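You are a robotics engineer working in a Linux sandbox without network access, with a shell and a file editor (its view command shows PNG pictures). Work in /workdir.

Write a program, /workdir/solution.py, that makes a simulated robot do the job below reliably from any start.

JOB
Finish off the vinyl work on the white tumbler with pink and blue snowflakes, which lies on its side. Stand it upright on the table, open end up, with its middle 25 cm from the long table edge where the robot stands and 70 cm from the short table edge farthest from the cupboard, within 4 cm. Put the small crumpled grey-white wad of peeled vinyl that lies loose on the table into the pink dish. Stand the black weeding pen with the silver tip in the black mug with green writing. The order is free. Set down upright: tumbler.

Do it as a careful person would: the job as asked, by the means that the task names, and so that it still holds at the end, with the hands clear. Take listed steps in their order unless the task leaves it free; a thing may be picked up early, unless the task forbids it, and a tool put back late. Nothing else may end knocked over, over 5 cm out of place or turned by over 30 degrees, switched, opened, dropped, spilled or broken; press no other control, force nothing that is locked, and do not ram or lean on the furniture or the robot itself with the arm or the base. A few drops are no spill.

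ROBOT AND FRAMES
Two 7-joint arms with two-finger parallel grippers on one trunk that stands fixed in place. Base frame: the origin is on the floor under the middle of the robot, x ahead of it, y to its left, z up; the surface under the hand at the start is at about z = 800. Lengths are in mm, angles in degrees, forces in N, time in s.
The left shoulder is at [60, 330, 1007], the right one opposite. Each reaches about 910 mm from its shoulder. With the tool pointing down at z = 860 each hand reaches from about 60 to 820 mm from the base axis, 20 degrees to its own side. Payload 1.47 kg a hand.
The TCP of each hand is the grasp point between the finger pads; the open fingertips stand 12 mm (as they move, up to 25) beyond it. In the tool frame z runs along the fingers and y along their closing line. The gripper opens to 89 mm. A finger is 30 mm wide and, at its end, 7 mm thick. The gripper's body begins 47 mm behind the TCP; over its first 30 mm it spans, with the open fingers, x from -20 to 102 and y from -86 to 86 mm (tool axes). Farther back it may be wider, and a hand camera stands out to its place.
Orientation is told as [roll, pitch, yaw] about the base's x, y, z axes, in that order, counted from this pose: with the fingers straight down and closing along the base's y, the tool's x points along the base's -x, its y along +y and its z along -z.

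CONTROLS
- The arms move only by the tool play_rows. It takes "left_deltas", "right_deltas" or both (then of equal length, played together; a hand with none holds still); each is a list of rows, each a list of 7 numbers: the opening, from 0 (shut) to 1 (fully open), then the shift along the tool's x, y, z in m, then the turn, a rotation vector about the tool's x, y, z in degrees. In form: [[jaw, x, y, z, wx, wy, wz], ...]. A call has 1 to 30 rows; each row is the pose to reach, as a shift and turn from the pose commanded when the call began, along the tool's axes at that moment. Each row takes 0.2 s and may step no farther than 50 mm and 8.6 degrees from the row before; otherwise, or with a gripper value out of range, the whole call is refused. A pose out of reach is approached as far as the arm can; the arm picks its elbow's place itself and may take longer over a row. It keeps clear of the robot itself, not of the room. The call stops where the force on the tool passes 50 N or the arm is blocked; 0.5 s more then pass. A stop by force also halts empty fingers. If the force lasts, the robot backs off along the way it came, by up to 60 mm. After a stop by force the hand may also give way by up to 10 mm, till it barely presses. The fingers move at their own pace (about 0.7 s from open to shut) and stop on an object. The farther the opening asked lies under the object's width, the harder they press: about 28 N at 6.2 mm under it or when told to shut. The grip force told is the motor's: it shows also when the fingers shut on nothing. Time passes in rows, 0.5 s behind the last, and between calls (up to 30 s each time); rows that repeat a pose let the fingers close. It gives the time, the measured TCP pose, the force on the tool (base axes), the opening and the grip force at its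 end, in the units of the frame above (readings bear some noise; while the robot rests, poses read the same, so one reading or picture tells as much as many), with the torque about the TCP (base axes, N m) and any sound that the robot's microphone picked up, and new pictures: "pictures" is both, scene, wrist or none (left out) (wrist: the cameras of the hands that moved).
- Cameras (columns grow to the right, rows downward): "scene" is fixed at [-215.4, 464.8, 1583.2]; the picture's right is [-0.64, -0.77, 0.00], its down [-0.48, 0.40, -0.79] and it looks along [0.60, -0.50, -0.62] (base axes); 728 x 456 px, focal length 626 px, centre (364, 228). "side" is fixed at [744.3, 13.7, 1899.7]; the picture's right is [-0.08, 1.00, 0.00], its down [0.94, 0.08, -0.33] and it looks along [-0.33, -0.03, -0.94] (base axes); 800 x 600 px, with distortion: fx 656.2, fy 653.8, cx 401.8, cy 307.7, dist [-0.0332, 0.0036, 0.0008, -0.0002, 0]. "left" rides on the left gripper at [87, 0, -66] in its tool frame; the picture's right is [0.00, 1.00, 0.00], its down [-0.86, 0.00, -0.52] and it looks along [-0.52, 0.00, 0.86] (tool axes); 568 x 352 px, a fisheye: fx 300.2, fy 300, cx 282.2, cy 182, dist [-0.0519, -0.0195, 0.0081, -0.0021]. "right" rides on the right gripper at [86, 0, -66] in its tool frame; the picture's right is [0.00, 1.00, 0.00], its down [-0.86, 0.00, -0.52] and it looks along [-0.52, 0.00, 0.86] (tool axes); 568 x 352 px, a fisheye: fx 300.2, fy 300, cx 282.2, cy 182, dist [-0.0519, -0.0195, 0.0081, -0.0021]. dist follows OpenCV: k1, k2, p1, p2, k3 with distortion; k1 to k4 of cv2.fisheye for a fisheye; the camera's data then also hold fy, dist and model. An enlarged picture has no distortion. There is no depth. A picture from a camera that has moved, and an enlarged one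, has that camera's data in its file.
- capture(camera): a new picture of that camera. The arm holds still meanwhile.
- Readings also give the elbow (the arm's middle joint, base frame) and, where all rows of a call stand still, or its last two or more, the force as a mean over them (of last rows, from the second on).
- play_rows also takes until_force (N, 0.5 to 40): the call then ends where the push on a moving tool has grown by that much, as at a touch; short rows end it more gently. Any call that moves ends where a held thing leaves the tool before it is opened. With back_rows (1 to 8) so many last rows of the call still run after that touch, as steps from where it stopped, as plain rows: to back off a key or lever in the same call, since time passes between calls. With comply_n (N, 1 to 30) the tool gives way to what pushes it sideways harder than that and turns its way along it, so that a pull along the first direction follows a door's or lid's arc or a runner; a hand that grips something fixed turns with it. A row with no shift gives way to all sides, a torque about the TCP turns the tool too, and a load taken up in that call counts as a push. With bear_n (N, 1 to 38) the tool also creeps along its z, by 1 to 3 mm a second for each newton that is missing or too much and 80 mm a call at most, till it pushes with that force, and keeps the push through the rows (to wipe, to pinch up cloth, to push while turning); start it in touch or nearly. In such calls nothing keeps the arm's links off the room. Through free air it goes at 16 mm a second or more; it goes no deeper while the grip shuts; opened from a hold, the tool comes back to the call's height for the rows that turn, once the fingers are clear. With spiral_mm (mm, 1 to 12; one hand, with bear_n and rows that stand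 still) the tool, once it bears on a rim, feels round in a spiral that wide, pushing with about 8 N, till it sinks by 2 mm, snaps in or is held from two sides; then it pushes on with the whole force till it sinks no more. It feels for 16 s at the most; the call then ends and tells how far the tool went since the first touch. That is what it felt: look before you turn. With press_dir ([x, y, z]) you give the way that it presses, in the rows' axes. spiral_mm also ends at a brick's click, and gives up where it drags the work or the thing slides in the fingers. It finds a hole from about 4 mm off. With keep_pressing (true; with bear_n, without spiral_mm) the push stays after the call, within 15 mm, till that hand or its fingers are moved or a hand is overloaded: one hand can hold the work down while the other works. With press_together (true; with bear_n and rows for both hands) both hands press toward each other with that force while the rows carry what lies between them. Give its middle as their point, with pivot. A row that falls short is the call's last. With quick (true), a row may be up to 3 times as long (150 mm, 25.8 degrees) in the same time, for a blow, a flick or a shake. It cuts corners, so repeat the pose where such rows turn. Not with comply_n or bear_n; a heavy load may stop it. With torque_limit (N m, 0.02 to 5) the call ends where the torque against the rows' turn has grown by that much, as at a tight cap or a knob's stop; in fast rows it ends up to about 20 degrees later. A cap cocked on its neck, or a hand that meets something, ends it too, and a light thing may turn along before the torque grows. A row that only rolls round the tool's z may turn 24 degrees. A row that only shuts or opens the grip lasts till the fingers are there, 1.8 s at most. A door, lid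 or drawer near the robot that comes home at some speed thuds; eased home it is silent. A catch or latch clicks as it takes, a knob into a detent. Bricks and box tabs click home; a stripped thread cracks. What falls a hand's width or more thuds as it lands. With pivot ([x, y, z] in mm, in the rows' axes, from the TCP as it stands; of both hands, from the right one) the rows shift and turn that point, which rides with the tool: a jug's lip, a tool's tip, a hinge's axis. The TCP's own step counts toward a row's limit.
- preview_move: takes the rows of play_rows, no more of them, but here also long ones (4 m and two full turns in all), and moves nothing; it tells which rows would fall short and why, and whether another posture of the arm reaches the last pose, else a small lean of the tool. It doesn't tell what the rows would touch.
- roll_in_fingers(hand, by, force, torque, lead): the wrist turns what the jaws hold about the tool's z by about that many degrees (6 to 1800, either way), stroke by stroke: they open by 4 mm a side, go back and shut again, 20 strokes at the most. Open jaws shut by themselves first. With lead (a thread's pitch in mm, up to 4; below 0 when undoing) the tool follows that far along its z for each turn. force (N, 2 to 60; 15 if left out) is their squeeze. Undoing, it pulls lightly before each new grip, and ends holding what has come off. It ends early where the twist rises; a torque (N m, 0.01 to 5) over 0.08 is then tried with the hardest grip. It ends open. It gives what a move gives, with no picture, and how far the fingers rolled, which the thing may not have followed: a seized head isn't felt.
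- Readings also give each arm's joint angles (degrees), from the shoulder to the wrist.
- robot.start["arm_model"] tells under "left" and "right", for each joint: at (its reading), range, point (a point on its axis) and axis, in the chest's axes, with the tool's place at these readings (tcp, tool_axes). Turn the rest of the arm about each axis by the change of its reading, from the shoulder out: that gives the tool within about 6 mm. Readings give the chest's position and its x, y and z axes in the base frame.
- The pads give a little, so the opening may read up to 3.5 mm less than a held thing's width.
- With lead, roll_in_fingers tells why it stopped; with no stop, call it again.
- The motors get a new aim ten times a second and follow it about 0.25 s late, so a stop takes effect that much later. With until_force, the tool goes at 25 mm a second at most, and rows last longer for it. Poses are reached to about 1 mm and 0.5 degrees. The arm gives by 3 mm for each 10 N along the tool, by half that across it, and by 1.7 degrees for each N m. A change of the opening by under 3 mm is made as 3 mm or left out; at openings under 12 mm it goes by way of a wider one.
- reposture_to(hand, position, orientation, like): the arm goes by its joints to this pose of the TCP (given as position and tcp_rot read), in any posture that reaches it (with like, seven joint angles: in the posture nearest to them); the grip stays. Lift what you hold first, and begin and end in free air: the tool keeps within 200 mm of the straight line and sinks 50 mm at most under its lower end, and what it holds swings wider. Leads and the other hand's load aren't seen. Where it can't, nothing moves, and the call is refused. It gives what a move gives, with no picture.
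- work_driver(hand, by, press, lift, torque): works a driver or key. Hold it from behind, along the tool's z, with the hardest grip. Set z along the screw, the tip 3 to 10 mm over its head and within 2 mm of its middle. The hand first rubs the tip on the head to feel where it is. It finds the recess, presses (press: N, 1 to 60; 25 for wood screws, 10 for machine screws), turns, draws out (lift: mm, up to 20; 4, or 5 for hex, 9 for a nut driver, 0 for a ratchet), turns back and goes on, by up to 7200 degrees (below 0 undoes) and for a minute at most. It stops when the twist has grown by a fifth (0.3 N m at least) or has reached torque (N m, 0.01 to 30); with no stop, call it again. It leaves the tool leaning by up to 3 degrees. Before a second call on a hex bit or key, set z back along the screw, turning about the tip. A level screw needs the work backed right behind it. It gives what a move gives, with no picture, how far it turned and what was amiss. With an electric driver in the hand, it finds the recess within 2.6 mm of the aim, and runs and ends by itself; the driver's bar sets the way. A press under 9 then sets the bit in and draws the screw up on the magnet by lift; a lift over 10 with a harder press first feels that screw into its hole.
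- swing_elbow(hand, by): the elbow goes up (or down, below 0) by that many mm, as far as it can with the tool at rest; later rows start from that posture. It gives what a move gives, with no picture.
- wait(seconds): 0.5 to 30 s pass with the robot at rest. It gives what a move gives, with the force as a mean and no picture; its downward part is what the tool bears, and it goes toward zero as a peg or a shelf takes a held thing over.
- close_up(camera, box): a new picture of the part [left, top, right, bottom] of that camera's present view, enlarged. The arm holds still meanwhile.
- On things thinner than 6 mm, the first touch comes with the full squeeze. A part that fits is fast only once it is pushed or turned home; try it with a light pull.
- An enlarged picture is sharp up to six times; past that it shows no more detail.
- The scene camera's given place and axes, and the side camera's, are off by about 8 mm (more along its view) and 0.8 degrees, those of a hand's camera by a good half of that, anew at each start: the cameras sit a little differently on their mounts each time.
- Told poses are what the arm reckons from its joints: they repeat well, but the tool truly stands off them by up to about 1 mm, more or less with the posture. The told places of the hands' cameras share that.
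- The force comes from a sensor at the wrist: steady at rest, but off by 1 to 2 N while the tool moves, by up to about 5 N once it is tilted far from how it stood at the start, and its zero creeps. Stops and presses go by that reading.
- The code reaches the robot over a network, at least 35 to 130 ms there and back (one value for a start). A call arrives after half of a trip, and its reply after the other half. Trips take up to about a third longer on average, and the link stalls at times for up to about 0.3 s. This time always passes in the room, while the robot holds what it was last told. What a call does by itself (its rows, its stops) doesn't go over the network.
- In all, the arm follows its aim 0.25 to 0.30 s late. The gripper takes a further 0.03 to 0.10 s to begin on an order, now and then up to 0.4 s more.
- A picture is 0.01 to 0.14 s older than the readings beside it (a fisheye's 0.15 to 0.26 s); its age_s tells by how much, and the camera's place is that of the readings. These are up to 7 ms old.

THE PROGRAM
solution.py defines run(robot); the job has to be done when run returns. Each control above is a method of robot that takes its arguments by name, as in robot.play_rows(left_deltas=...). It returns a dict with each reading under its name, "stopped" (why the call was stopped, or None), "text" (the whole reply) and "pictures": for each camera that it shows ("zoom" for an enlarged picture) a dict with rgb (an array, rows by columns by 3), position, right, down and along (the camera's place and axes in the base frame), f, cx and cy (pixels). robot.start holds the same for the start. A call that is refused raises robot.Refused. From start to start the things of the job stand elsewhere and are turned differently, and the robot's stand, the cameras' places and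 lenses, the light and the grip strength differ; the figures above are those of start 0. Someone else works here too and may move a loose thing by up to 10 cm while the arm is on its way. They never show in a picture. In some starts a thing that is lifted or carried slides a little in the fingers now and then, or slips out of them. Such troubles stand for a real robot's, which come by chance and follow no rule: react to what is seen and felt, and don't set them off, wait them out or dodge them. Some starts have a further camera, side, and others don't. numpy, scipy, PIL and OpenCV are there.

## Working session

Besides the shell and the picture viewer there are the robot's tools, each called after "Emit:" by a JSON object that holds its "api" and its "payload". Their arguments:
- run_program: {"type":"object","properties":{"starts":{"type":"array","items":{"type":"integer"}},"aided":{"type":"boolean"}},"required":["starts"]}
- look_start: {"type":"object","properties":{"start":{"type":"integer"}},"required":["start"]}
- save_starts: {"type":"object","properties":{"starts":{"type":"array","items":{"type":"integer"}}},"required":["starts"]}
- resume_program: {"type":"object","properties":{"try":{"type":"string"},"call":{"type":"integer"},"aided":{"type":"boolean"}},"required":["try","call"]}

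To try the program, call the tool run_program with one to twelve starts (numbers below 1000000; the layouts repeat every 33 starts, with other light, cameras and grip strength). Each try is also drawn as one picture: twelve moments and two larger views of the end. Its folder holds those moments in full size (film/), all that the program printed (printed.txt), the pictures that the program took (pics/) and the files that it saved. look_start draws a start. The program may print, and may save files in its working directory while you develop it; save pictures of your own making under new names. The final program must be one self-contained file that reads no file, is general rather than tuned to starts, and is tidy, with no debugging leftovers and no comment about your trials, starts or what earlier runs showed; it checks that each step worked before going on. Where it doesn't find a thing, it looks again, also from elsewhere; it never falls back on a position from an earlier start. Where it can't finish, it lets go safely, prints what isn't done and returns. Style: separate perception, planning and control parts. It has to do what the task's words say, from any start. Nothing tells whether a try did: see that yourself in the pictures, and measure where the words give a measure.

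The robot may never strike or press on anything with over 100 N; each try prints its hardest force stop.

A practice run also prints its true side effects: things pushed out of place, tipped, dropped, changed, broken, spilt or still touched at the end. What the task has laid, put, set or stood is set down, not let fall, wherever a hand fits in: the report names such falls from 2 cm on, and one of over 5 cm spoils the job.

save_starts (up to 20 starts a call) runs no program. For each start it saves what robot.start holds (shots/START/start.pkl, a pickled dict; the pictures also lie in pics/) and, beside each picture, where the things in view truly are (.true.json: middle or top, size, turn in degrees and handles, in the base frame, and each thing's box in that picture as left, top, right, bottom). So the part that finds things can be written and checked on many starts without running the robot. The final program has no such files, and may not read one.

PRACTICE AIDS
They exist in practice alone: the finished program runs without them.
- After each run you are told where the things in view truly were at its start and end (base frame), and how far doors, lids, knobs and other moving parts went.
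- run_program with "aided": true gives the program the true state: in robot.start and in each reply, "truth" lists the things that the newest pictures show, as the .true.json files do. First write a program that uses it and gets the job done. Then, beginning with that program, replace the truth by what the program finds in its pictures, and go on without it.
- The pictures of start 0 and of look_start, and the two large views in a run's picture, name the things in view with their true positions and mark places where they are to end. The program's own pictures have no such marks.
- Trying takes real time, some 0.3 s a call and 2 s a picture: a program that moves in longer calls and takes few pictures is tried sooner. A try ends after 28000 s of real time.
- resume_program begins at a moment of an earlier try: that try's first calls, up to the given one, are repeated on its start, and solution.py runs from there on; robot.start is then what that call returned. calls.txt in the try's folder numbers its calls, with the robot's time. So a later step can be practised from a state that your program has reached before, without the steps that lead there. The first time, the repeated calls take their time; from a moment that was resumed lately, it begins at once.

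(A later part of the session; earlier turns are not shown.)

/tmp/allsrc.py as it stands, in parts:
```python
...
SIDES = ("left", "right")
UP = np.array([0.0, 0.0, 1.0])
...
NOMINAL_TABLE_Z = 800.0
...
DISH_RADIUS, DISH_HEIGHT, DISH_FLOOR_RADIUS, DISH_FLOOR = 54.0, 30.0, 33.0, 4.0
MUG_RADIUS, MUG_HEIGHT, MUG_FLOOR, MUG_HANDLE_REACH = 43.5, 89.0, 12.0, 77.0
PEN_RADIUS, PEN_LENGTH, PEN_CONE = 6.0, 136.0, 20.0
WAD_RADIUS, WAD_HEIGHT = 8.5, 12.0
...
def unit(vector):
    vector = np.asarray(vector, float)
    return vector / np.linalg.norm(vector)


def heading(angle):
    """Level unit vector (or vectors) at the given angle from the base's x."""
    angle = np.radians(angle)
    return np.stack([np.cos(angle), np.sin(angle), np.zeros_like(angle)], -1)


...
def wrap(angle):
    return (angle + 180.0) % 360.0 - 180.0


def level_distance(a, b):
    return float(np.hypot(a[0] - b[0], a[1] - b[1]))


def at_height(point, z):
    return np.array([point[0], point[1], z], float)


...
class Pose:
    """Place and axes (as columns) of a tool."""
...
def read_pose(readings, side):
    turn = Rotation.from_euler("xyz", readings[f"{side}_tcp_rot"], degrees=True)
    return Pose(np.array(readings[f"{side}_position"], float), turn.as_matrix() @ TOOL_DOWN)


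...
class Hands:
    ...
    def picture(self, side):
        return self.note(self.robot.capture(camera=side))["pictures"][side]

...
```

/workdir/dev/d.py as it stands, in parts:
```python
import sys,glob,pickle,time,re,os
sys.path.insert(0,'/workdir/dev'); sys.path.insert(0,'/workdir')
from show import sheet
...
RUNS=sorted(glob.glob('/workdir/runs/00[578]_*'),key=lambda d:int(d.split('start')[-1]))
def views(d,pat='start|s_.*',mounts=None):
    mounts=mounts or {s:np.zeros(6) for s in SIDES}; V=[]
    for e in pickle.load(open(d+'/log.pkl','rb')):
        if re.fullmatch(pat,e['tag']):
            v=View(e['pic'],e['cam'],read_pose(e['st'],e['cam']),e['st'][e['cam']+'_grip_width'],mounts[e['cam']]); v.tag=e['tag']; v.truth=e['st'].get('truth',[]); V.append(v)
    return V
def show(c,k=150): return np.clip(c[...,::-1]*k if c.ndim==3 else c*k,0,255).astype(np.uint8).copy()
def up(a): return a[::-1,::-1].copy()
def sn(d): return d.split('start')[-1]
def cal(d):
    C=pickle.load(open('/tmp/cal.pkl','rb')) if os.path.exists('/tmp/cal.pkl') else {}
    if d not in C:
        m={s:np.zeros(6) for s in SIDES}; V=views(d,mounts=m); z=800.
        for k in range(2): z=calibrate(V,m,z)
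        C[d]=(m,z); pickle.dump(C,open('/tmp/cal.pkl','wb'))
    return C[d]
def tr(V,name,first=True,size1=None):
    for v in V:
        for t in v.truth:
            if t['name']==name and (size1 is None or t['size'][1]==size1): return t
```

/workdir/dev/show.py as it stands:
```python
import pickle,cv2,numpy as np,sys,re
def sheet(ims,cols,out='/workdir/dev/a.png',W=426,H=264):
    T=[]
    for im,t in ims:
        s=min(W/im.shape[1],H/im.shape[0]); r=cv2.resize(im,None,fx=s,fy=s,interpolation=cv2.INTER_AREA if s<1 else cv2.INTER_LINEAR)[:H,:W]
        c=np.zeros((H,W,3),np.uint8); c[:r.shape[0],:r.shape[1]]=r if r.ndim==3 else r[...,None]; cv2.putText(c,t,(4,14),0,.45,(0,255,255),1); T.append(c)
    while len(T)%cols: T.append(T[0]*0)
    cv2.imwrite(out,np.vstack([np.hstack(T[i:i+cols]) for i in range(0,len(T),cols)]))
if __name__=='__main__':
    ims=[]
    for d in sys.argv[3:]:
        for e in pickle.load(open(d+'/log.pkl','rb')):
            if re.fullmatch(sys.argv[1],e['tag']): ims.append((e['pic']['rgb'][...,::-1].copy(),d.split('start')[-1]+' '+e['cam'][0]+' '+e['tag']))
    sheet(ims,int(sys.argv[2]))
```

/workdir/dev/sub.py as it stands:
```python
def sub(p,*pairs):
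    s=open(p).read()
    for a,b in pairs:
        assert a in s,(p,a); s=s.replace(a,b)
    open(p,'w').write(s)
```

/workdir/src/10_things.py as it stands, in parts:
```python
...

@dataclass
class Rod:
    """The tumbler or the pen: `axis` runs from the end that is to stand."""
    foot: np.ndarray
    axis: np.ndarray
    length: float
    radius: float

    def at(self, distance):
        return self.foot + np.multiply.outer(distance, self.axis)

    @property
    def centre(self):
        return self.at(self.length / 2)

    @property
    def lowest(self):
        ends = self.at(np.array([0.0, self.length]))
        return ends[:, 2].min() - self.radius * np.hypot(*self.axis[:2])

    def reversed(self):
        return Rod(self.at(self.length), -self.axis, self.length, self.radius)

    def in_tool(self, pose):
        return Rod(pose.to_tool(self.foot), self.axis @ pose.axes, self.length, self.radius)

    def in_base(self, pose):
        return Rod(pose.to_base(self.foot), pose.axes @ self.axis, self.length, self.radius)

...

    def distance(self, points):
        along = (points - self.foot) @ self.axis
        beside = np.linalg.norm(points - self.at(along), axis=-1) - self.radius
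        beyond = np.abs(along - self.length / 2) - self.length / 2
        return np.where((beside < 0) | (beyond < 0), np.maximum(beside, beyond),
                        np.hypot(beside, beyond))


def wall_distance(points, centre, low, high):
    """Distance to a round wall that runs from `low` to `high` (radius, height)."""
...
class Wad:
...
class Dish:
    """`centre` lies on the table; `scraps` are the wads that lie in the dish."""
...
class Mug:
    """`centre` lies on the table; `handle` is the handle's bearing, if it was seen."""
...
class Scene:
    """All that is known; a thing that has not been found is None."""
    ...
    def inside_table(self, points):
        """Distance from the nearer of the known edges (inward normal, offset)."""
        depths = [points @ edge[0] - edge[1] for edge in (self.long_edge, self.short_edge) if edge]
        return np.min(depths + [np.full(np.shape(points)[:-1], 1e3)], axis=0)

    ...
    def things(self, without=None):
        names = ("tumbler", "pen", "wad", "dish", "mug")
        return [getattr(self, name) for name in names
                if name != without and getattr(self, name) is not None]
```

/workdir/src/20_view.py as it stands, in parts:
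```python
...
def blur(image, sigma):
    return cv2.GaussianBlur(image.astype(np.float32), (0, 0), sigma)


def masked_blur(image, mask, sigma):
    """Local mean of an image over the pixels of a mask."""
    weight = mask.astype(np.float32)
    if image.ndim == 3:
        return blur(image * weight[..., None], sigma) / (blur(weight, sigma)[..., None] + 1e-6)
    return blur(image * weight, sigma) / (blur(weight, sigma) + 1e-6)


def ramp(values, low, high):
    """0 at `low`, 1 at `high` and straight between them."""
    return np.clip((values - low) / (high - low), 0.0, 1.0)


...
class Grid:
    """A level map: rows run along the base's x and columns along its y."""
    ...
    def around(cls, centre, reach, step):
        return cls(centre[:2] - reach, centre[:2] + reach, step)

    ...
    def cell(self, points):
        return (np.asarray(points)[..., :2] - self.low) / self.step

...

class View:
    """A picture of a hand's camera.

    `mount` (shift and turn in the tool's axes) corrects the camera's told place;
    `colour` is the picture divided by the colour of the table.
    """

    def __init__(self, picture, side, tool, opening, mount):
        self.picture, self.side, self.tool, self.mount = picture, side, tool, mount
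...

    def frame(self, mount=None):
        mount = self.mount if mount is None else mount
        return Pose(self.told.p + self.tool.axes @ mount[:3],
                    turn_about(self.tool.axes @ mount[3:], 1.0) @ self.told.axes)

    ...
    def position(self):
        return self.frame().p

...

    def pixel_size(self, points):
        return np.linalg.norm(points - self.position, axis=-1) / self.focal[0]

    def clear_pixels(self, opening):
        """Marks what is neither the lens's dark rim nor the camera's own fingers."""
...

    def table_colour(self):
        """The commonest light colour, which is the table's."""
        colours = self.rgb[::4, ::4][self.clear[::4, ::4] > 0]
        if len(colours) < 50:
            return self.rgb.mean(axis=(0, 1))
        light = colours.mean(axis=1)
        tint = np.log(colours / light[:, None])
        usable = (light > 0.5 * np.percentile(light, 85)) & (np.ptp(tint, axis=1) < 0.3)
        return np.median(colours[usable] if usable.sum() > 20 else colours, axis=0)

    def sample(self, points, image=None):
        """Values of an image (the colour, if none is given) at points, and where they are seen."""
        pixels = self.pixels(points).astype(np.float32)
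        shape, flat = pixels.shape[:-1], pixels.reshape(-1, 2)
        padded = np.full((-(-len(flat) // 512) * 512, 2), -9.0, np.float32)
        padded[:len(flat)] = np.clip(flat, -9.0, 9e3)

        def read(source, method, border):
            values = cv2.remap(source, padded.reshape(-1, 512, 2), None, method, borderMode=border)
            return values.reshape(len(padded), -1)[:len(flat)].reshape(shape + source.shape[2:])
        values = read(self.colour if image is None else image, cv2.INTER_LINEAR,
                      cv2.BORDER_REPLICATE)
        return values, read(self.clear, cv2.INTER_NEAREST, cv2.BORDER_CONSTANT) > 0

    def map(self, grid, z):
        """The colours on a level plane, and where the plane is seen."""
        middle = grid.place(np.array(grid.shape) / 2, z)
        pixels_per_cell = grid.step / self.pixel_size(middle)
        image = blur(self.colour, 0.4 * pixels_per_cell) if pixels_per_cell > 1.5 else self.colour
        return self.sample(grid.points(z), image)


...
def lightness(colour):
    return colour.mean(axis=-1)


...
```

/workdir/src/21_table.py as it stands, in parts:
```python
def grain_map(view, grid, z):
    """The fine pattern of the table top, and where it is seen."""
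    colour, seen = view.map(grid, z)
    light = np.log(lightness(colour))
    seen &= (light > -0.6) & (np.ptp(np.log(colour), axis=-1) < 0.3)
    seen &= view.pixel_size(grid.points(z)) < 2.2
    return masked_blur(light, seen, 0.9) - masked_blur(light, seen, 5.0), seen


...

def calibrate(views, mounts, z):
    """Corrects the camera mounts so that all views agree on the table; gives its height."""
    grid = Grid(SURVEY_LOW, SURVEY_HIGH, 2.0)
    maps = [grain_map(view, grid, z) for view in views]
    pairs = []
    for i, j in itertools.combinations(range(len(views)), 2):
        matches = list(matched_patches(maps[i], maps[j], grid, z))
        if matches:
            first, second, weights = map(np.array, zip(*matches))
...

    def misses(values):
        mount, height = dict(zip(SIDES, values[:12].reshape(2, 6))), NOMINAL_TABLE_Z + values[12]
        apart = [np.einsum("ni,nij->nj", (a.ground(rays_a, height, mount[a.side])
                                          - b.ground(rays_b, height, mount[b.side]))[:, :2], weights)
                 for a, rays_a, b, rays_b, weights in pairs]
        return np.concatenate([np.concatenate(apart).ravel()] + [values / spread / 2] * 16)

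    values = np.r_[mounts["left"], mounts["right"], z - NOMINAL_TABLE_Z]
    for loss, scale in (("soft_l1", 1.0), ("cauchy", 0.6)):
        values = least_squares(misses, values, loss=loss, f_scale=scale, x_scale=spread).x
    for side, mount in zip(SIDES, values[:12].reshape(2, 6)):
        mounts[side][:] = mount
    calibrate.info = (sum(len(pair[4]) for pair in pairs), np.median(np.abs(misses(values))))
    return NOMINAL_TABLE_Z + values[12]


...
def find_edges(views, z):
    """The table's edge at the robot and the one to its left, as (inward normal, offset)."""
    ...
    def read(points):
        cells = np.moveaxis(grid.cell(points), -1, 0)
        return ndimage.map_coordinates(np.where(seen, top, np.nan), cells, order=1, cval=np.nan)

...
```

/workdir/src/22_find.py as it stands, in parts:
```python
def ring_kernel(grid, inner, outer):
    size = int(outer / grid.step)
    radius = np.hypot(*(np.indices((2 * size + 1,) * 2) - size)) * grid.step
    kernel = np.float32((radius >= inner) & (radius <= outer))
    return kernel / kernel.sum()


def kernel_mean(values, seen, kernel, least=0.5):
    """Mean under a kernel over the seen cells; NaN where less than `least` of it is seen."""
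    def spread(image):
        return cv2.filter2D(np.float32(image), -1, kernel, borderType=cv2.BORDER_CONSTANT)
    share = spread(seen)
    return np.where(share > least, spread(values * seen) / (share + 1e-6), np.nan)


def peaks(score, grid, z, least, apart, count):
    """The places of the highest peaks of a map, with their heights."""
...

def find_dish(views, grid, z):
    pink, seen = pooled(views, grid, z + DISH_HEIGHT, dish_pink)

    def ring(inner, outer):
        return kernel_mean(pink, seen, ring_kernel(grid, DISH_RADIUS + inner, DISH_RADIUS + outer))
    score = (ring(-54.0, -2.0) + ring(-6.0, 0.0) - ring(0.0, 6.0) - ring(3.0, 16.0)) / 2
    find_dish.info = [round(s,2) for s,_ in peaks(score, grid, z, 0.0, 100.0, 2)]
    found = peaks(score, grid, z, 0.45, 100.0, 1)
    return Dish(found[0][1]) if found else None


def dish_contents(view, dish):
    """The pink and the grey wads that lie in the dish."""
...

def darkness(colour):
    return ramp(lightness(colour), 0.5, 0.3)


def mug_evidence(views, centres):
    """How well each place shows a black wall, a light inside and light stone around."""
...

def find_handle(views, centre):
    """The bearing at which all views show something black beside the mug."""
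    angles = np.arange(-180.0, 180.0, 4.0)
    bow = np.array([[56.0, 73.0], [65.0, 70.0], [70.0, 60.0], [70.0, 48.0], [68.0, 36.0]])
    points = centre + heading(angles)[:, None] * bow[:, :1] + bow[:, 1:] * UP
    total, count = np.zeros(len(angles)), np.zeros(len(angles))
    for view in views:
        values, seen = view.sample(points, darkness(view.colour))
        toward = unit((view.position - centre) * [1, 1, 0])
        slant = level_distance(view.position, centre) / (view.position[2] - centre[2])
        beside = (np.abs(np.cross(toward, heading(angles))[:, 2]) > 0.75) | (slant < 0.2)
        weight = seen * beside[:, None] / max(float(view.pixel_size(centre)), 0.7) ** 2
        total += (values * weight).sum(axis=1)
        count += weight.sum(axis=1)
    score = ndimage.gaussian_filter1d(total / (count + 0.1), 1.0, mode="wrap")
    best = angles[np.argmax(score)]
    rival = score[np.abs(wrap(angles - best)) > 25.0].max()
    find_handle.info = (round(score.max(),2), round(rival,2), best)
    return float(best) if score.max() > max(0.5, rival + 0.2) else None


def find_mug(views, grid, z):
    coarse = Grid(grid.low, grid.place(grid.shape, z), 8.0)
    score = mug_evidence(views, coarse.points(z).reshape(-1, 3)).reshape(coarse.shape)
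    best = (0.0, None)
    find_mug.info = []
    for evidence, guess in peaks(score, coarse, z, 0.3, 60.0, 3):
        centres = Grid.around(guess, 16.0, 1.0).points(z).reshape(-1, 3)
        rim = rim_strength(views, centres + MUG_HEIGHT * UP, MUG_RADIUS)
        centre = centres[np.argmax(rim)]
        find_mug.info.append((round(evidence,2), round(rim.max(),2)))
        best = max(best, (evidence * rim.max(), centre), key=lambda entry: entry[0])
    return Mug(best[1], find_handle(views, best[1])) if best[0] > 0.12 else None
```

```bash
cd /workdir; python3 - <<'E'
import sys; sys.path.insert(0,'/workdir/dev')
from sub import sub
s=open('src/20_view.py').read()
a=s.index('class View:'); b=s.index('    def frame(self')
s=s[:a]+'''@dataclass
class Camera:
    """What is learnt about a hand's camera.

    `mount` (shift and turn in the tool's axes) corrects its told place and
    `tint` is the colour that it gives to the grey table.
    """
    side: str
    mount: np.ndarray = field(default_factory=lambda: np.zeros(6))
    tint: np.ndarray = None


class View:
    """A picture of a hand's camera; in `colour` the table is about (1, 1, 1)."""

    def __init__(self, picture, camera, tool, opening):
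        self.camera, self.tool = camera, tool
        self.height, self.width = picture["rgb"].shape[:2]
        self.focal = np.array([picture["f"], picture.get("fy", picture["f"])], float)
        self.middle = np.array([picture["cx"], picture["cy"]], float)
        self.lens = picture["dist"] if picture.get("model") == "fisheye" else None
        told = np.column_stack([picture[name] for name in ("right", "down", "along")])
        self.told = Pose(np.array(picture["position"], float),
                         Rotation.from_matrix(told).as_matrix())
        self.clear = self.clear_pixels(opening)
        self.colour = self.balanced(picture["rgb"].astype(np.float32) + 2.0)

'''+s[b:]
a=s.index('    def table_colour'); b=s.index('    def sample(')
s=s[:a]+'''    def balanced(self, rgb):
        """Divides the picture by its commonest light grey, which is the table's."""
        def common_grey(colours, spread):
            light = lightness(colours)
            usable = (light > 0.5 * np.percentile(light, 85)) & (saturation(colours) < spread)
            return np.median(colours[usable] if usable.sum() > 20 else colours, axis=0)
        colours = rgb[self.clear > 0][::7] if self.clear.sum() > 500 else rgb.reshape(-1, 3)
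        if self.camera.tint is None:
            grey = common_grey(colours, 0.3)
            self.camera.tint = grey / grey.mean()
        return rgb / (self.camera.tint * common_grey(colours / self.camera.tint, 0.1).mean())

'''+s[b:]
s=s.replace("mount = self.mount if mount is None else mount","mount = self.camera.mount if mount is None else mount")
s+='''

def saturation(colour):
    return np.ptp(np.log(colour), axis=-1)


def darkness(colour):
    return ramp(lightness(colour), 0.5, 0.3)
'''
open('src/20_view.py','w').write(s)
sub('src/21_table.py',("(np.ptp(np.log(colour), axis=-1) < 0.3)","(saturation(colour) < 0.3)"),("def calibrate(views, mounts, z):","def calibrate(views, cameras, z):"),
("mount[a.side]","mount[a.camera.side]"),("mount[b.side]","mount[b.camera.side]"),
('np.r_[mounts["left"], mounts["right"], z - NOMINAL_TABLE_Z]','np.r_[cameras["left"].mount, cameras["right"].mount, z - NOMINAL_TABLE_Z]'),("mounts[side][:] = mount","cameras[side].mount = mount"))
sub('src/22_find.py',('''def darkness(colour):
    return ramp(lightness(colour), 0.5, 0.3)


''',''),
("def find_dish(views, grid, z):\n","def find_dish(views, grid, scene):\n    z = scene.table_z\n"),
("def find_mug(views, grid, z):\n","def find_mug(views, grid, scene):\n    z = scene.table_z\n"),
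("""    score = mug_evidence(views, coarse.points(z).reshape(-1, 3)).reshape(coarse.shape)
""","""    score = mug_evidence(views, coarse.points(z).reshape(-1, 3)).reshape(coarse.shape)
    score *= scene.inside_table(coarse.points(z)) > 15.0
"""),("find_handle(views, best[1])","find_handle(views, best[1], scene)"),("def find_handle(views, centre):","def find_handle(views, centre, scene):"),
("""        toward = unit((view.position - centre) * [1, 1, 0])
""","""        seen &= scene.inside_table(view.behind(points, scene.table_z)) > 3.0
        toward = unit((view.position - centre) * [1, 1, 0])
"""))
sub('src/20_view.py',("    def pixel_size(self",'''    def behind(self, points, z):
        """The places on a level plane that the points hide."""
        rays = points - self.position
        return self.position + rays * ((z - self.position[2]) / np.minimum(rays[..., 2:], -1e-3))

    def pixel_size(self'''))
sub('dev/d.py',("mounts=mounts or {s:np.zeros(6) for s in SIDES}","mounts=mounts or {s:Camera(s) for s in SIDES}"),
("View(e['pic'],e['cam'],read_pose(e['st'],e['cam']),e['st'][e['cam']+'_grip_width'],mounts[e['cam']])","View(e['pic'],mounts[e['cam']],read_pose(e['st'],e['cam']),e['st'][e['cam']+'_grip_width']); v.side=e['cam']"),
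("m={s:np.zeros(6) for s in SIDES}; V=views(d,mounts=m); z=800.","m={s:Camera(s) for s in SIDES}; V=views(d,mounts=m); z=800."),
("C[d]=(m,z); pickle","C[d]=({s:(c.mount,c.tint) for s,c in m.items()},z,find_edges(V,z)); pickle"),
("    return C[d]","    m,z,e=C[d]; return {s:Camera(s,*c) for s,c in m.items()},Scene(z,*e)"))
E
rm /tmp/cal.pkl
cat >> src/22_find.py <<'E'


def bare_table(view, grid, z, scene, without):
    """Marks the cells that lie on the table and that no known thing hides from the view."""
    points = grid.points(z)
    free = np.uint8(scene.inside_table(view.behind(points, scene.table_z)) > 2.0)
    for thing in scene.things(without):
        outline = grid.cell(view.behind(thing.outline(), z))[:, ::-1]
        cv2.fillConvexPoly(free, cv2.convexHull(np.int32(np.clip(outline, -2e4, 2e4))), 0)
    return free > 0


def against_surroundings(colour, seen, size):
    """Log of the lightness over that of the table within `size` cells."""
    light = np.log(lightness(colour))
    plain = seen & (light > -0.7)
    light = np.where(seen, light, masked_blur(light, plain, size / 3))
    coded = np.uint8(np.clip(light * 80.0 + 170.0, 0.0, 255.0))
    return light - (blur(cv2.medianBlur(coded, int(size) | 1), 2.0) - 169.5) / 80.0


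def find_wads(views, grid, scene, count=1):
    """Small grey blobs on bare table, the likeliest first, as (score, wad)."""
    z = scene.table_z + WAD_HEIGHT / 2
    core, rim = ring_kernel(grid, 0.0, WAD_RADIUS + 0.5), ring_kernel(grid, 15.0, 24.0)
    total, weights = np.zeros(grid.shape), np.zeros(grid.shape)
    for view in views:
        colour, seen = view.map(grid, z)
        seen &= bare_table(view, grid, z, scene, "wad")
        marks = np.minimum(np.abs(against_surroundings(colour, seen, 44.0 / grid.step)), 0.6)
        tinted = ramp(saturation(blur(colour, 2.0 / grid.step)), 0.2, 0.4)
        score = (kernel_mean(marks * (1.0 - tinted), seen, core, 0.6)
                 - 2.5 * kernel_mean(marks, seen, rim, 0.3))
        weight = np.isfinite(score) / np.maximum(view.pixel_size(grid.points(z)), 0.6) ** 3
        total += np.nan_to_num(score) * weight
        weights += weight
    return [(score, Wad(centre))
            for score, centre in peaks(total / (weights + 0.05), grid, z, 0.02, 30.0, count)]
E
python3 - <<'E'
import sys; sys.path.insert(0,'/workdir/dev')
from sub import sub
sub('/workdir/src/10_things.py',
("""@dataclass
class Rod:""",'''def hoops(centres, axis, radius):
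    """Points on circles of a radius around each of the centres."""
    across = unit(np.cross(axis, [0.1, 0.7, 0.7] if abs(axis[0]) > 0.5 else [1.0, 0.0, 0.0]))
    ring = heading(np.arange(0.0, 360.0, 20.0))[:, :2] @ [across, np.cross(axis, across)]
    return (np.reshape(centres, (-1, 1, 3)) + radius * ring).reshape(-1, 3)


@dataclass
class Rod:'''),
("""    def distance(self, points):
        along = (points""","""    def outline(self):
        return hoops(self.at(np.array([-3.0, self.length + 3.0])), self.axis, self.radius + 3.0)

    def distance(self, points):
        along = (points"""),
("""    def distance(self, points):
        return np.linalg.norm(points - self.centre""","""    def outline(self):
        return hoops(self.centre, UP, WAD_RADIUS + 3.0)

    def distance(self, points):
        return np.linalg.norm(points - self.centre"""),
("""    def distance(self, points):
        wall = wall_distance(points, self.centre, (DISH""","""    def outline(self):
        return np.vstack([hoops(self.centre, UP, DISH_FLOOR_RADIUS + 3.0),
                          hoops(self.centre + DISH_HEIGHT * UP, UP, DISH_RADIUS + 3.0)])

    def distance(self, points):
        wall = wall_distance(points, self.centre, (DISH"""),
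("""    def distance(self, points):
        radius = MUG_RADIUS - 2.0""","""    def outline(self):
        return hoops([self.centre, self.centre + MUG_HEIGHT * UP], UP, MUG_RADIUS + 3.0)

    def distance(self, points):
        radius = MUG_RADIUS - 2.0"""))
E
cat >> dev/d.py <<'E'
def true_scene(V,sc):
    t=tr(V,'snowflake tumbler')
    if t: a=heading(t['yaw']+90.) if t['tilt']>45 else UP; sc.tumbler=Rod(np.array(t['centre'])-a*102.5,a,205,37)
    t=tr(V,'weeding pen')
    if t: a=heading(t['yaw']+90.); sc.pen=Rod(np.array(t['centre'])-a*64-UP,a,PEN_LENGTH,6)
    t=tr(V,'scrap dish')
    if t: sc.dish=Dish(at_height(t['centre'],800))
    t=tr(V,'steel mug')
    if t: sc.mug=Mug(at_height(t['centre'],800)-16*heading(t['yaw']-90.),t['yaw']-105.)
    return sc
G=Grid((130,-700),(900,700),2.)
E
cat > /tmp/t.py <<'E'
exec(open('/workdir/dev/d.py').read())
for d in RUNS:
    m,sc=cal(d); V=views(d,mounts=m); t0=time.time(); z=sc.table_z
    D=find_dish(V,G,sc); print(sn(d),'dish',(D.centre-tr(V,'scrap dish')['centre'])[:2],find_dish.info,end=' ')
    W=views(d,'dish_z',m); D=find_dish(W,Grid.around(D.centre,120,1.),sc); print(W[0].side[0],(D.centre-tr(W,'scrap dish')['centre'])[:2],find_dish.info,end=' ')
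    p,g=dish_contents(W[0],D); print(len(p),len(g),end=' ')
    W=views(d,'wad_check_z',m)[-1:]; p,g=dish_contents(W[0],D); print(len(p),len(g),end=' ')
    t=tr(V,'steel mug'); c=np.array(t['centre'])-16*heading(t['yaw']-90.)
    M=find_mug(V,G,sc); print('mug',M and (M.centre-c)[:2],np.array(find_mug.info).ravel()[:4],np.array(find_handle.info)[:2],wrap(find_handle.info[2]-t['yaw']+105))
for d in RUNS:
    m,sc=cal(d); V=views(d,mounts=m); true_scene(V,sc); t0=time.time()
    c=np.array(tr(V,'vinyl wad',size1=17)['centre'])
    F=find_wads(V,G,sc,3); print(sn(d),[(round(s,2),(w.centre-c)[:2]) for s,w in F],round(time.time()-t0,1),end=' | ')
    for tag in('wad','wad_z','wad_hover','wad_at'):
        W=views(d,tag,m)[-1:]; t=tr(W,'vinyl wad',size1=17)
        if not t: continue
        c=np.array(t['centre']); F=find_wads(W,Grid.around(c,110,.75),sc,2); print(W[0].side[0],round(F[0][0],2) if F else 0,F and (F[0][1].centre-c)[:2],round(F[1][0],2) if len(F)>1 else '',end=' | ')
    print()
E
python3 /tmp/t.py 2>&1 | sed 's/np.float64//g;s/array//g'
```

```text
0 dish [1. 1.] [0.87, 0.05] r [ 2. -1.] [0.96] 1 0 1 1 mug [-0.21  0.13] [0.68 0.55 0.43 0.08] [0.9  0.16] -2.0
1 dish [0. 0.] [0.85, 0.08] r [-1. -2.] [0.95] 1 0 1 1 mug [-0.91 -0.7 ] [0.77 0.49 0.44 0.06] [0.73 0.14] 0.0
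2 dish [-1.  1.] [0.87, 0.08] r [ 1. -2.] [0.97] 1 0 1 1 mug [0.85 0.39] [0.71 0.53 0.41 0.1 ] [0.68 0.01] -1.0
3 dish [ 0. -1.] [0.84, 0.05] r [ 1. -1.] [0.97] 1 0 1 1 mug [ 0.76 -1.29] [0.7  0.37 0.41 0.06] [0.81 0.03] 2.0
4 dish [1. 1.] [0.83, 0.13] r [ 1. -1.] [0.95] 1 0 1 1 mug [ 1.69 -0.69] [0.66 0.36 0.43 0.06] [0.87 0.06] 0.0
5 dish [0. 1.] [0.87, 0.08] r [ 0. -2.] [0.96] 1 0 1 1 mug [ 0.94 -0.73] [0.69 0.3  0.44 0.07] [0.8  0.06] 0.0
6 dish [0. 0.] [0.84, 0.12] r [ 0. -3.] [0.96] 1 0 1 1 mug [-0.41 -0.62] [0.64 0.46 0.42 0.06] [0.8  0.01] 1.0
7 dish [1. 0.] [0.78, 0.08] r [-1. -3.] [0.94] 1 0 1 1 mug [1.49 1.11] [0.68 0.3  0.41 0.06] [0.81 0.03] -1.0
8 dish [0. 0.] [0.85, 0.11] r [ 1. -3.] [0.95] 1 0 1 1 mug [ 0.89 -0.29] [0.64 0.29 0.42 0.08] [0.84 0.12] 1.0
9 dish [-1. -2.] [0.61, 0.16] r [-1. -3.] [0.95] 1 0 1 1 mug [ 0.96 -1.47] [0.64 0.47 0.43 0.05] [0.8  0.14] -1.0
10 dish [-2.  1.] [0.84, 0.13] r [ 0. -1.] [0.96] 1 0 1 1 mug [0.26 0.74] [0.67 0.72 0.45 0.05] [0.65 0.12] -2.0
11 dish [1. 1.] [0.83, 0.11] r [ 0. -1.] [0.98] 1 0 1 1 mug [ 1.22 -0.37] [0.65 0.41 0.43 0.08] [0.83 0.04] 0.0
12 dish [0. 0.] [0.86, 0.11] r [0. 0.] [0.97] 1 0 1 1 mug [0.28 0.  ] [0.67 0.28 0.44 0.1 ] [0.74 0.08] 0.0
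13 dish [0. 0.] [0.83, 0.13] r [ 1. -1.] [0.94] 1 0 1 1 mug [1.67 0.09] [0.63 0.4  0.45 0.06] [0.9  0.15] -1.0
14 dish [1. 0.] [0.84, 0.1] r [1. 0.] [0.95] 1 0 1 1 mug [2.74 0.05] [0.66 0.48 0.44 0.07] [0.01 0.01] -75.0
15 dish [-2.  0.] [0.87, 0.08] r [-2.  0.] [0.92] 1 0 1 1 mug [-0.76 -0.71] [0.66 0.41 0.38 0.04] [0.59 0.02] 2.0
16 dish [-1.  0.] [0.84, 0.08] r [ 0. -2.] [0.96] 1 0 1 1 mug [1.6  0.06] [0.78 0.39 0.44 0.08] [0.69 0.05] -3.0
0 [(0.2, ([ 198., -824.])), (0.17, ([194., 416.])), (0.17, ([ 0., -2.]))] 1.0 | r 0.22 [-1.25 -1.25] 0.09 | r 0.3 [-1.25 -0.5 ]  | r 0.22 [ 3.25 -1.25] 0.15 | r 0.05 [36.25 15.25] 0.05 | 
1 [(0.21, ([201., 374.])), (0.17, ([-1., -2.])), (0.17, ([-275., -578.]))] 1.0 | r 0.23 [-0.5  -1.25] 0.04 | r 0.28 [-1.25 -1.25] 0.04 | l 0.3 [2.5 1. ] 0.03 | l 0.18 [ 7.  -0.5] 0.07 | 
2 [(0.23, ([-4.,  0.])), (0.17, ([ -62., -488.])), (0.17, ([142., 514.]))] 1.0 | r 0.22 [ 0.25 -0.5 ] 0.08 | r 0.31 [ 1. -2.]  | l 0.25 [ 2.5  -1.25] 0.2 | l 0.15 [-59.  -69.5] 0.07 | 
3 [(0.22, ([  68., -127.])), (0.19, ([ 376., -605.])), (0.16, ([ 166., -371.]))] 1.0 | r 0.21 [0.25 1.75] 0.1 | r 0.32 [0.25 1.75] 0.05 | l 0.23 [1.   3.25] 0.2 | l 0.22 [2.5  4.75] 0.04 | 
4 [(0.17, ([484., 579.])), (0.14, ([  68., -597.])), (0.14, ([2., 1.]))] 1.2 | l 0.19 [1.75 1.  ]  | l 0.29 [1.   0.25]  | l 0.24 [ 1.75 -1.25] 0.07 | l 0.09 [  0.25 -16.25] 0.09 | 
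5 [(0.26, ([568., 696.])), (0.18, ([352., 524.])), (0.18, ([2., 0.]))] 1.0 | r 0.23 [-0.5  -1.25] 0.03 | r 0.29 [ 1.  -0.5] 0.03 | r 0.28 [2.5  1.75] 0.17 | r 0.23 [4.  5.5] 0.03 | 
6 [(0.21, ([1., 0.])), (0.18, ([385., 314.])), (0.17, ([ 123., -170.]))] 1.2 | r 0.28 [-1.25 -1.25]  | r 0.34 [-0.5   0.25]  | r 0.29 [ 1. -2.] 0.02 | r 0.25 [ 4.   -2.75] 0.03 | 
7 [(0.18, ([267., 537.])), (0.17, ([1., 1.])), (0.15, ([  59., -465.]))] 1.1 | r 0.22 [-0.5 -0.5] 0.04 | r 0.3 [-1.25 -2.  ]  | r 0.29 [ 3.25 -0.5 ] 0.25 | r 0.31 [108.25 -95.  ] 0.21 | 
8 [(0.22, ([4., 0.])), (0.18, ([480., 254.])), (0.15, ([ 272., -748.]))] 1.0 | r 0.21 [ 4.  -0.5]  | r 0.32 [ 2.5 -0.5]  | r 0.3 [2.5  0.25] 0.02 | r 0.31 [ 7.75 -1.25] 0.03 | 
9 [(0.2, ([239., 401.])), (0.18, ([ 1., -1.])), (0.18, ([  33., -603.]))] 1.0 | r 0.26 [ 1.75 -2.75] 0.06 | r 0.32 [-0.5  -2.75]  | r 0.21 [ 2.5  -2.75] 0.05 | r 0.17 [  6.25 -14.75] 0.05 | 
10 [(0.2, ([442., 344.])), (0.19, ([-2.,  2.])), (0.18, ([-186., -344.]))] 1.2 | r 0.21 [0.25 1.75] 0.04 | r 0.29 [0.25 1.  ]  | l 0.22 [ 1.75 -2.  ] 0.11 | l 0.09 [86.5  39.25] 0.02 | 
11 [(0.17, ([289., 496.])), (0.17, ([503., 664.])), (0.17, ([  85., -506.]))] 1.3 | r 0.19 [1. 1.] 0.15 | r 0.3 [1. 1.] 0.03 | l 0.23 [ 2.5 -0.5] 0.22 | l 0.17 [ 28. -74.] 0.08 | 
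12 [(0.21, ([487., 635.])), (0.17, ([-1., -1.])), (0.17, ([273., 463.]))] 1.2 | r 0.27 [1.   1.75] 0.1 | r 0.34 [0.25 1.  ]  | l 0.31 [ 2.5 -0.5] 0.07 | l 0.28 [ 5.5  -5.75] 0.05 | 
13 [(0.19, ([422., 621.])), (0.17, ([4., 1.])), (0.17, ([ 424., -613.]))] 1.2 | r 0.31 [106.75  77.5 ] 0.29 | r 0.33 [4.  5.5] 0.06 | l 0.28 [4. 4.] 0.13 | l 0.31 [102.25  51.25] 0.25 | 
14 [(0.22, ([353., 402.])), (0.19, ([1., 2.])), (0.15, ([ 149., -598.]))] 1.4 | r 0.26 [1.   3.25]  | r 0.34 [1.  2.5]  | r 0.27 [4. 1.]  | r 0.16 [6.25 0.25] 0.04 | 
15 [(0.17, ([-4., -3.])), (0.17, ([192., 431.])), (0.16, ([ -18., -571.]))] 1.0 | r 0.19 [1.75 0.25] 0.1 | r 0.25 [-0.5 -0.5] 0.05 | l 0.22 [-2.   -1.25] 0.13 | l 0.2 [-2.75 -6.5 ] 0.06 | 
16 [(0.18, ([ 100., -469.])), (0.17, ([0., 1.])), (0.16, ([306., 533.]))] 1.2 | r 0.21 [1.75 0.25] 0.09 | r 0.3 [1.75 0.25]  | r 0.27 [2.5 1. ] 0.04 | r 0.3 [ 9.25 -1.25] 0.06 | 
```

```bash
cd /workdir; cat > /tmp/t.py <<'E'
exec(open('/workdir/dev/d.py').read())
ims=[]
def crop(v,c,r=45):
    col,s=v.map(Grid.around(c,r,.5),c[2]); return up(show(col*np.where(s,1,.6)[...,None]))
for d in RUNS[:16:2]:
    m,sc=cal(d); V=views(d,mounts=m); true_scene(V,sc)
    c=np.array(tr(V,'vinyl wad',size1=17)['centre'])
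    for s,w in find_wads(V,G,sc,5):
        v=min([v for v in V if v.sample(w.centre[None])[1][0]],key=lambda v:v.pixel_size(w.centre))
        ims.append((crop(v,w.centre),f'{sn(d)} {s:.2f} {w.centre[0]:.0f},{w.centre[1]:.0f}'+(' T' if level_distance(c,w.centre)<8 else '')))
    for tag in('wad_hover','wad_at'):
        W=views(d,tag,m)[-1:]; c=np.array((tr(W,'vinyl wad',size1=17) or {'centre':c})['centre']); F=find_wads(W,Grid.around(c,110,.75),sc,2)
        for s,w in (F+F)[:2]: ims.append((crop(W[0],w.centre),f'{tag} {s:.2f}'))
sheet(ims,9,W=180,H=180)
E
python3 /tmp/t.py 2>&1 | sed 's/np.float64//g;s/array//g'
```

```text
(no output)
```

View /workdir/dev/a.png

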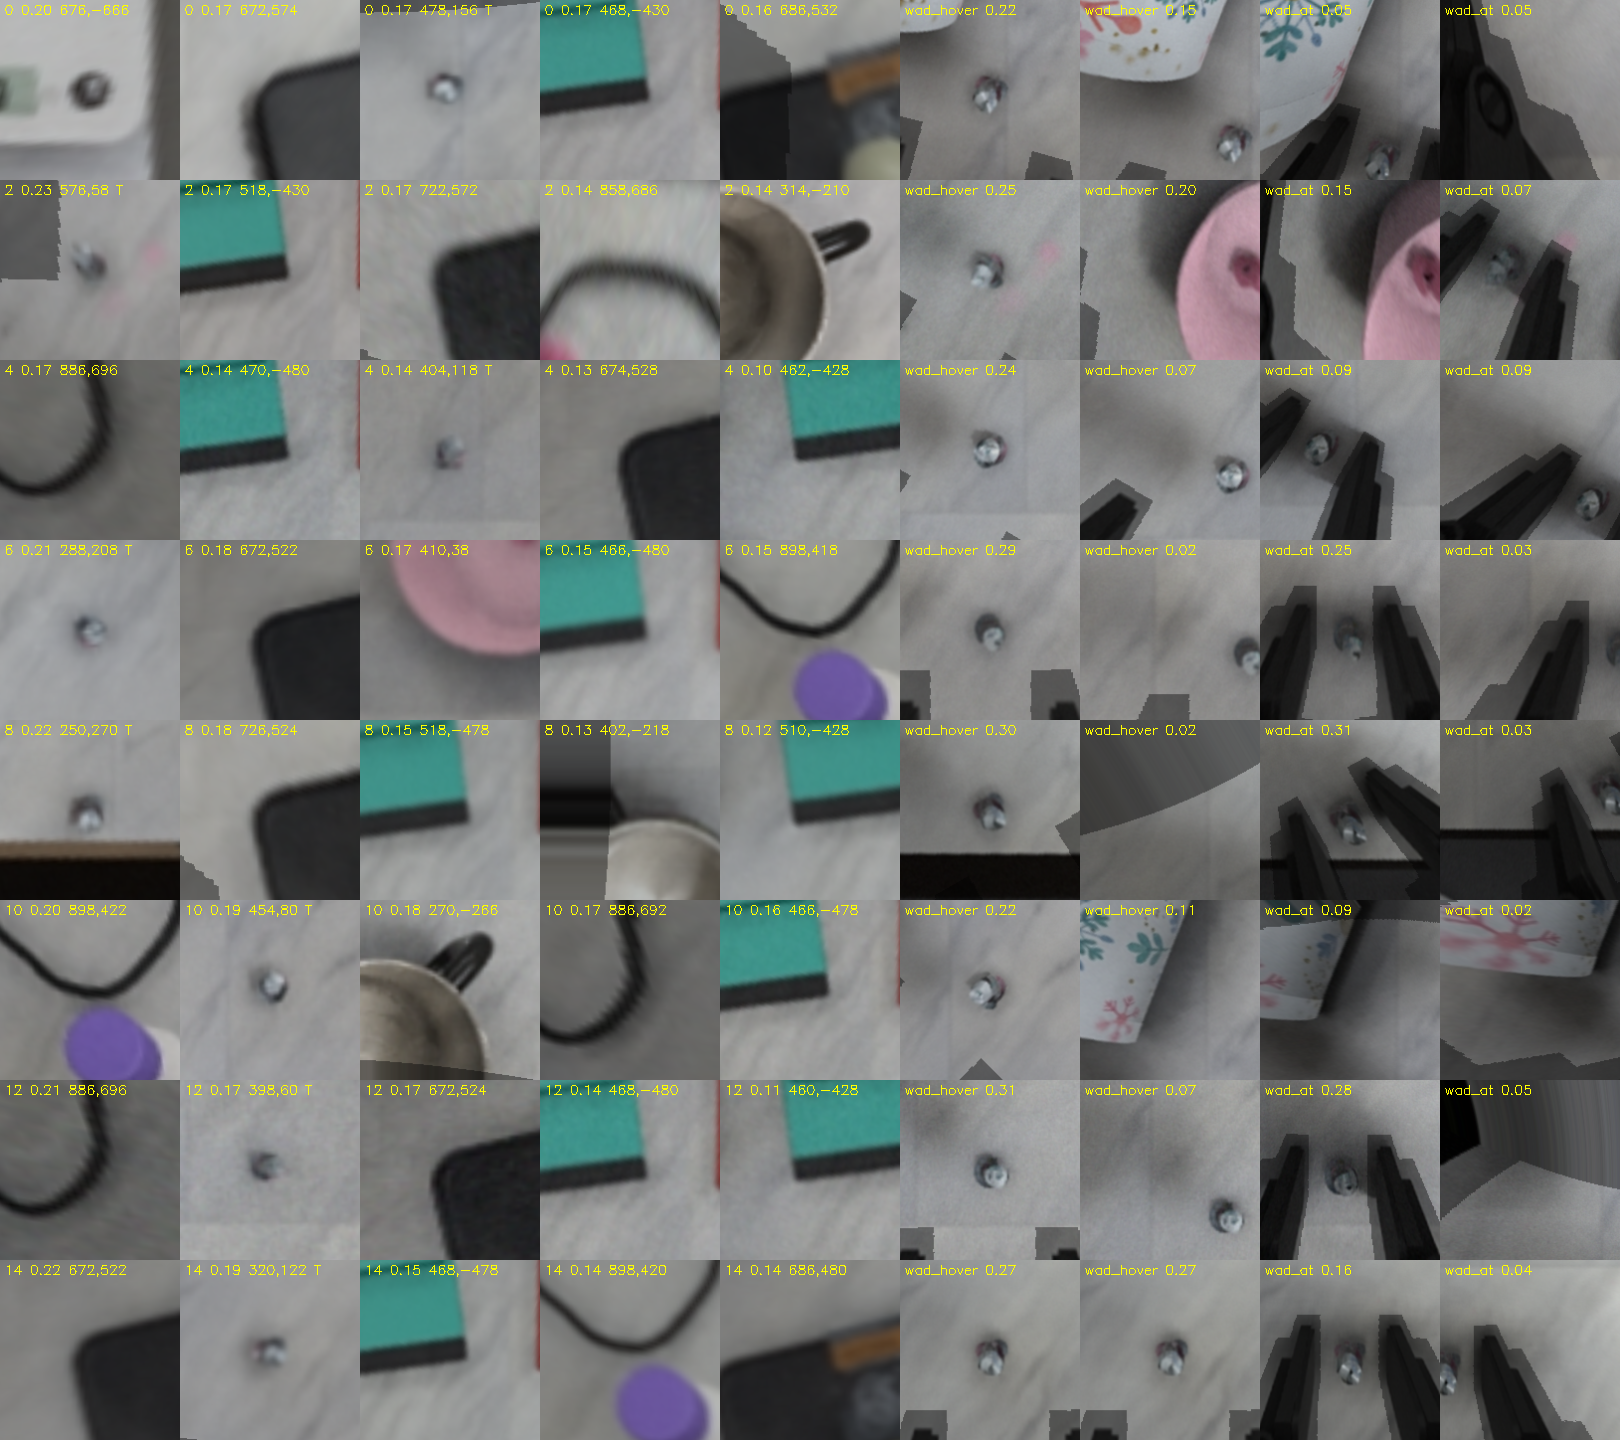

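```bash
cd /workdir; python3 - <<'E'
s=open('src/22_find.py').read()
a=s.index('def against_surroundings')
s=s[:a]+'''def roughness(colour, step):
    """How fast the lightness changes, per mm."""
    rows, columns = np.gradient(blur(np.log(lightness(colour)), max(0.6 / step, 0.5)), step)
    return np.hypot(rows, columns)


def find_wads(views, grid, scene, count=1):
    """Small crumpled grey things on bare table, the likeliest first, as (score, wad)."""
    z = scene.table_z + WAD_HEIGHT / 2 - 1.0
    core, patch = ring_kernel(grid, 0.0, WAD_RADIUS + 0.5), ring_kernel(grid, 0.0, 4.5)
    around = np.round(19.0 / grid.step * heading(np.arange(0.0, 360.0, 22.5))[:, :2]).astype(int)
    total, weights = np.zeros(grid.shape), np.zeros(grid.shape)
    for view in views:
        colour, seen = view.map(grid, z)
        seen &= bare_table(view, grid, z, scene, "wad")
        size = np.maximum(view.pixel_size(grid.points(z)), 0.8)
        rough = np.minimum(roughness(colour, grid.step) * size, 0.2)
        smooth = blur(colour, 2.0 / grid.step)
        foreign = np.maximum(ramp(saturation(smooth), 0.2, 0.35), ramp(lightness(smooth), 0.3, 0.2))
        patches = np.nan_to_num(kernel_mean(rough + 0.1 * foreign, seen, patch))
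        score = (kernel_mean(rough * (1.0 - foreign), seen, core, 0.7)
                 - np.max([np.roll(patches, shift, (0, 1)) for shift in around], axis=0))
        weight = np.isfinite(score) / size ** 3
        total += np.nan_to_num(score) * weight
        weights += weight
    return [(score, Wad(centre + UP))
            for score, centre in peaks(total / (weights + 0.05), grid, z, 0.002, 30.0, count)]
'''
open('src/22_find.py','w').write(s)
E
cat > /tmp/t.py <<'E'
exec(open('/workdir/dev/d.py').read())
np.set_printoptions(precision=1)
for d in RUNS:
    m,sc=cal(d); V=views(d,mounts=m); true_scene(V,sc); t0=time.time()
    c=np.array(tr(V,'vinyl wad',size1=17)['centre'])
    F=find_wads(V,G,sc,2); print(sn(d),*[f'{s*1000:.0f} {(w.centre-c)[:2]}' for s,w in F],end=' | ')
    for tag in('wad','wad_z','wad_hover','wad_at'):
        W=views(d,tag,m)[-1:]; t=tr(W,'vinyl wad',size1=17)
        if not t: continue
        c=np.array(t['centre']); F=find_wads(W,Grid.around(c,130,.75),sc,2); print(W[0].side[0],round(F[0][0]*1000) if F else 0,F and (F[0][1].centre-c)[:2],round(F[1][0]*1000) if len(F)>1 else '',end=' | ')
    print()
E
python3 /tmp/t.py 2>&1 | sed 's/np.float64//g;s/array//g'
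```

```text
0 85 [ 200. -828.] 76 [ 2. -2.] | r 99 [-0.2 -1.8] 29 | r 111 [-0.2 -1.8] 2 | r 86 [ 2.8 -1. ] 13 | r 64 [-1.   0.5] 9 | 
1 67 [-3.  0.] 29 [ 423. -392.] | r 109 [-1. -1.] 30 | r 101 [-1.8 -1. ] 4 | l 98 [-0.2  0.5] 27 | l 57 [  29.8 -115.8] 53 | 
2 82 [-2. -2.] 26 [ 150. -724.] | r 95 [-0.2 -1. ] 16 | r 114 [ 0.5 -3.2] 9 | l 81 [ 1.2 -2.5] 24 | l 32 [-1.8  2. ] 9 | 
3 88 [ 376. -607.] 58 [ 0. -1.] | r 86 [0.5 0.5] 74 | r 118 [0.5 2. ] 9 | l 98 [0.5 1.2] 44 | l 92 [1.2 0.5] 9 | 
4 70 [484. 577.] 64 [0. 1.] | l 88 [-0.2  0.5] 20 | l 115 [ 0.5 -1. ] 3 | l 101 [ 0.5 -1.8] 9 | l 48 [0.5 0.5] 6 | 
5 88 [566. 694.] 76 [ 2. -2.] | r 102 [-0.2 -1.8] 10 | r 104 [ 1.2 -1.8] 19 | r 110 [2.  0.5] 32 | r 97 [ 0.5 -1. ] 35 | 
6 71 [3. 0.] 70 [597. 486.] | r 87 [ 0.5 -0.2] 6 | r 111 [-0.2 -1.8]  | r 92 [ 1.2 -1. ] 6 | r 43 [-1.8 -1.8] 5 | 
7 63 [3. 1.] 32 [ 153. -169.] | r 91 [-0.2 -0.2] 46 | r 111 [-1.  -1.8] 13 | r 101 [2.8 0.5] 65 | r 58 [-1.  -1.8] 44 | 
8 60 [2. 0.] 26 [  92. -452.] | r 70 [-1. -1.] 20 | r 100 [-1.  -0.2] 22 | r 90 [4.2 0.5] 16 | r 69 [-0.2  0.5] 13 | 
9 65 [ 1. -3.] 40 [ 115. -347.] | r 107 [ 1.2 -3.2] 10 | r 102 [-0.2 -3.2] 4 | r 89 [ 1.2 -3.2] 20 | r 43 [ 0.5 -1. ] 16 | 
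10 82 [-2.  0.] 68 [428. 616.] | r 92 [-1.   0.5] 18 | r 113 [ 0.5 -0.2] 10 | l 88 [ 0.5 -1.8] 12 | l 40 [-1.  2.] 10 | 
11 66 [501. 666.] 64 [-1.  0.] | r 75 [-1.   0.5] 24 | r 113 [-1.  -0.2] 6 | l 93 [-0.2 -1. ] 21 | l 51 [-1.  2.] 47 | 
12 73 [485. 633.] 61 [-1.  1.] | r 100 [1.2 2. ] 13 | r 105 [ 0.5 -1. ]  | l 104 [ 1.2 -0.2] 54 | l 72 [-1.  -1.8] 7 | 
13 70 [2. 3.] 67 [ 422. -615.] | r 105 [2.8 4.2] 22 | r 105 [3.5 5. ] 17 | l 113 [3.5 3.5] 36 | l 83 [ 3.5 -0.2] 64 | 
14 70 [3. 0.] 54 [565. 574.] | r 108 [2. 2.] 5 | r 114 [1.2 1.2] 4 | r 93 [ 2.  -0.2] 9 | r 66 [-2.5  0.5] 5 | 
15 64 [-2. -3.] 18 [ -40. -223.] | r 88 [0.5 0.5] 13 | r 99 [ 0.5 -0.2] 8 | l 69 [-1.  -0.2] 24 | l 58 [2.  2.8] 9 | 
16 68 [0. 1.] 27 [ 200. -129.] | r 91 [ 1.2 -0.2] 79 | r 109 [ 2.  -0.2]  | r 89 [2.  0.5] 67 | r 74 [0.5 0.5] 53 | 
```

```bash
cd /workdir; python3 - <<'E'
import sys; sys.path.insert(0,'/workdir/dev')
from sub import sub
sub('/workdir/src/10_things.py',
("def outline(self):\n        return hoops(self.at(np.array([-3.0, self.length + 3.0])), self.axis, self.radius + 3.0)","def outlines(self):\n        return [hoops(self.at(np.array([-6.0, self.length + 6.0])), self.axis, self.radius + 4.0)]"),
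("def outline(self):\n        return hoops(self.centre, UP, WAD_RADIUS + 3.0)","def outlines(self):\n        return [hoops(self.centre, UP, WAD_RADIUS + 3.0)]"),
("""def outline(self):
        return np.vstack([hoops(self.centre, UP, DISH_FLOOR_RADIUS + 3.0),
                          hoops(self.centre + DISH_HEIGHT * UP, UP, DISH_RADIUS + 3.0)])""","""def outlines(self):
        return [np.vstack([hoops(self.centre, UP, DISH_FLOOR_RADIUS + 4.0),
                           hoops(self.centre + DISH_HEIGHT * UP, UP, DISH_RADIUS + 4.0)])]"""),
("""def outline(self):
        return hoops([self.centre, self.centre + MUG_HEIGHT * UP], UP, MUG_RADIUS + 3.0)""","""def outlines(self):
        parts = [hoops([self.centre, self.centre + MUG_HEIGHT * UP], UP, MUG_RADIUS + 4.0)]
        if self.handle is not None:
            bow = [self.centre + reach * heading(self.handle) + height * UP
                   for reach in (MUG_RADIUS, MUG_HANDLE_REACH - 8.0) for height in (15.0, 80.0)]
            parts.append(hoops(bow, UP, 11.0))
        return parts"""))
sub('/workdir/src/22_find.py',("""    for thing in scene.things(without):
        outline = grid.cell(view.behind(thing.outline(), z))[:, ::-1]
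        cv2.fillConvexPoly(free, cv2.convexHull(np.int32(np.clip(outline, -2e4, 2e4))), 0)""","""    for outline in (outline for thing in scene.things(without) for outline in thing.outlines()):
        cells = grid.cell(view.behind(outline, z))[:, ::-1]
        cv2.fillConvexPoly(free, cv2.convexHull(np.int32(np.clip(cells, -2e4, 2e4))), 0)"""))
E
cat > /tmp/t.py <<'E'
exec(open('/workdir/dev/d.py').read())
ims=[]
def strip(v,c,a):
    s,t=np.meshgrid(np.arange(-90,90,.4),np.arange(-20,20,.4)); P=c+s[...,None]*a+t[...,None]*np.cross(UP,a)
    col,seen=v.sample(P); im=show(col*np.where(seen,1,.6)[...,None])
    for k in range(-80,90,20): im[-5:,int((k+90)/.4)]=(0,0,255)
    return im
for d in RUNS[1::3]:
    m,sc=cal(d)
    for tag in('pen_z','pen_hover','pen_at','pen_closed'):
        v=views(d,tag,m)[0]; t=tr([v],'weeding pen'); ims.append((strip(v,at_height(t['centre'],806),heading(t['yaw']+90.)),sn(d)+tag))
d=RUNS[11];m,sc=cal(d)
for v in views(d,'pen_z|pen_hover|pen_at|pen_closed',m)[4:]:
    t=tr([v],'weeding pen'); ims.append((strip(v,at_height(t['centre'],806),heading(t['yaw']+90.)),sn(d)+v.tag))
for d in RUNS[2:6]:
    m,sc=cal(d); v=[v for v in views(d,'s_edge',m)][0]; t=tr([v],'epoxy brush'); ims.append((strip(v,at_height(t['centre'],804)+[0,20,0],heading(t['yaw']*1.)),'brush'))
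sheet(ims,4,W=450,H=100)
E
python3 /tmp/t.py 2>&1 | sed 's/np.float64//g;s/array//g'
```

```text
(no output)
```

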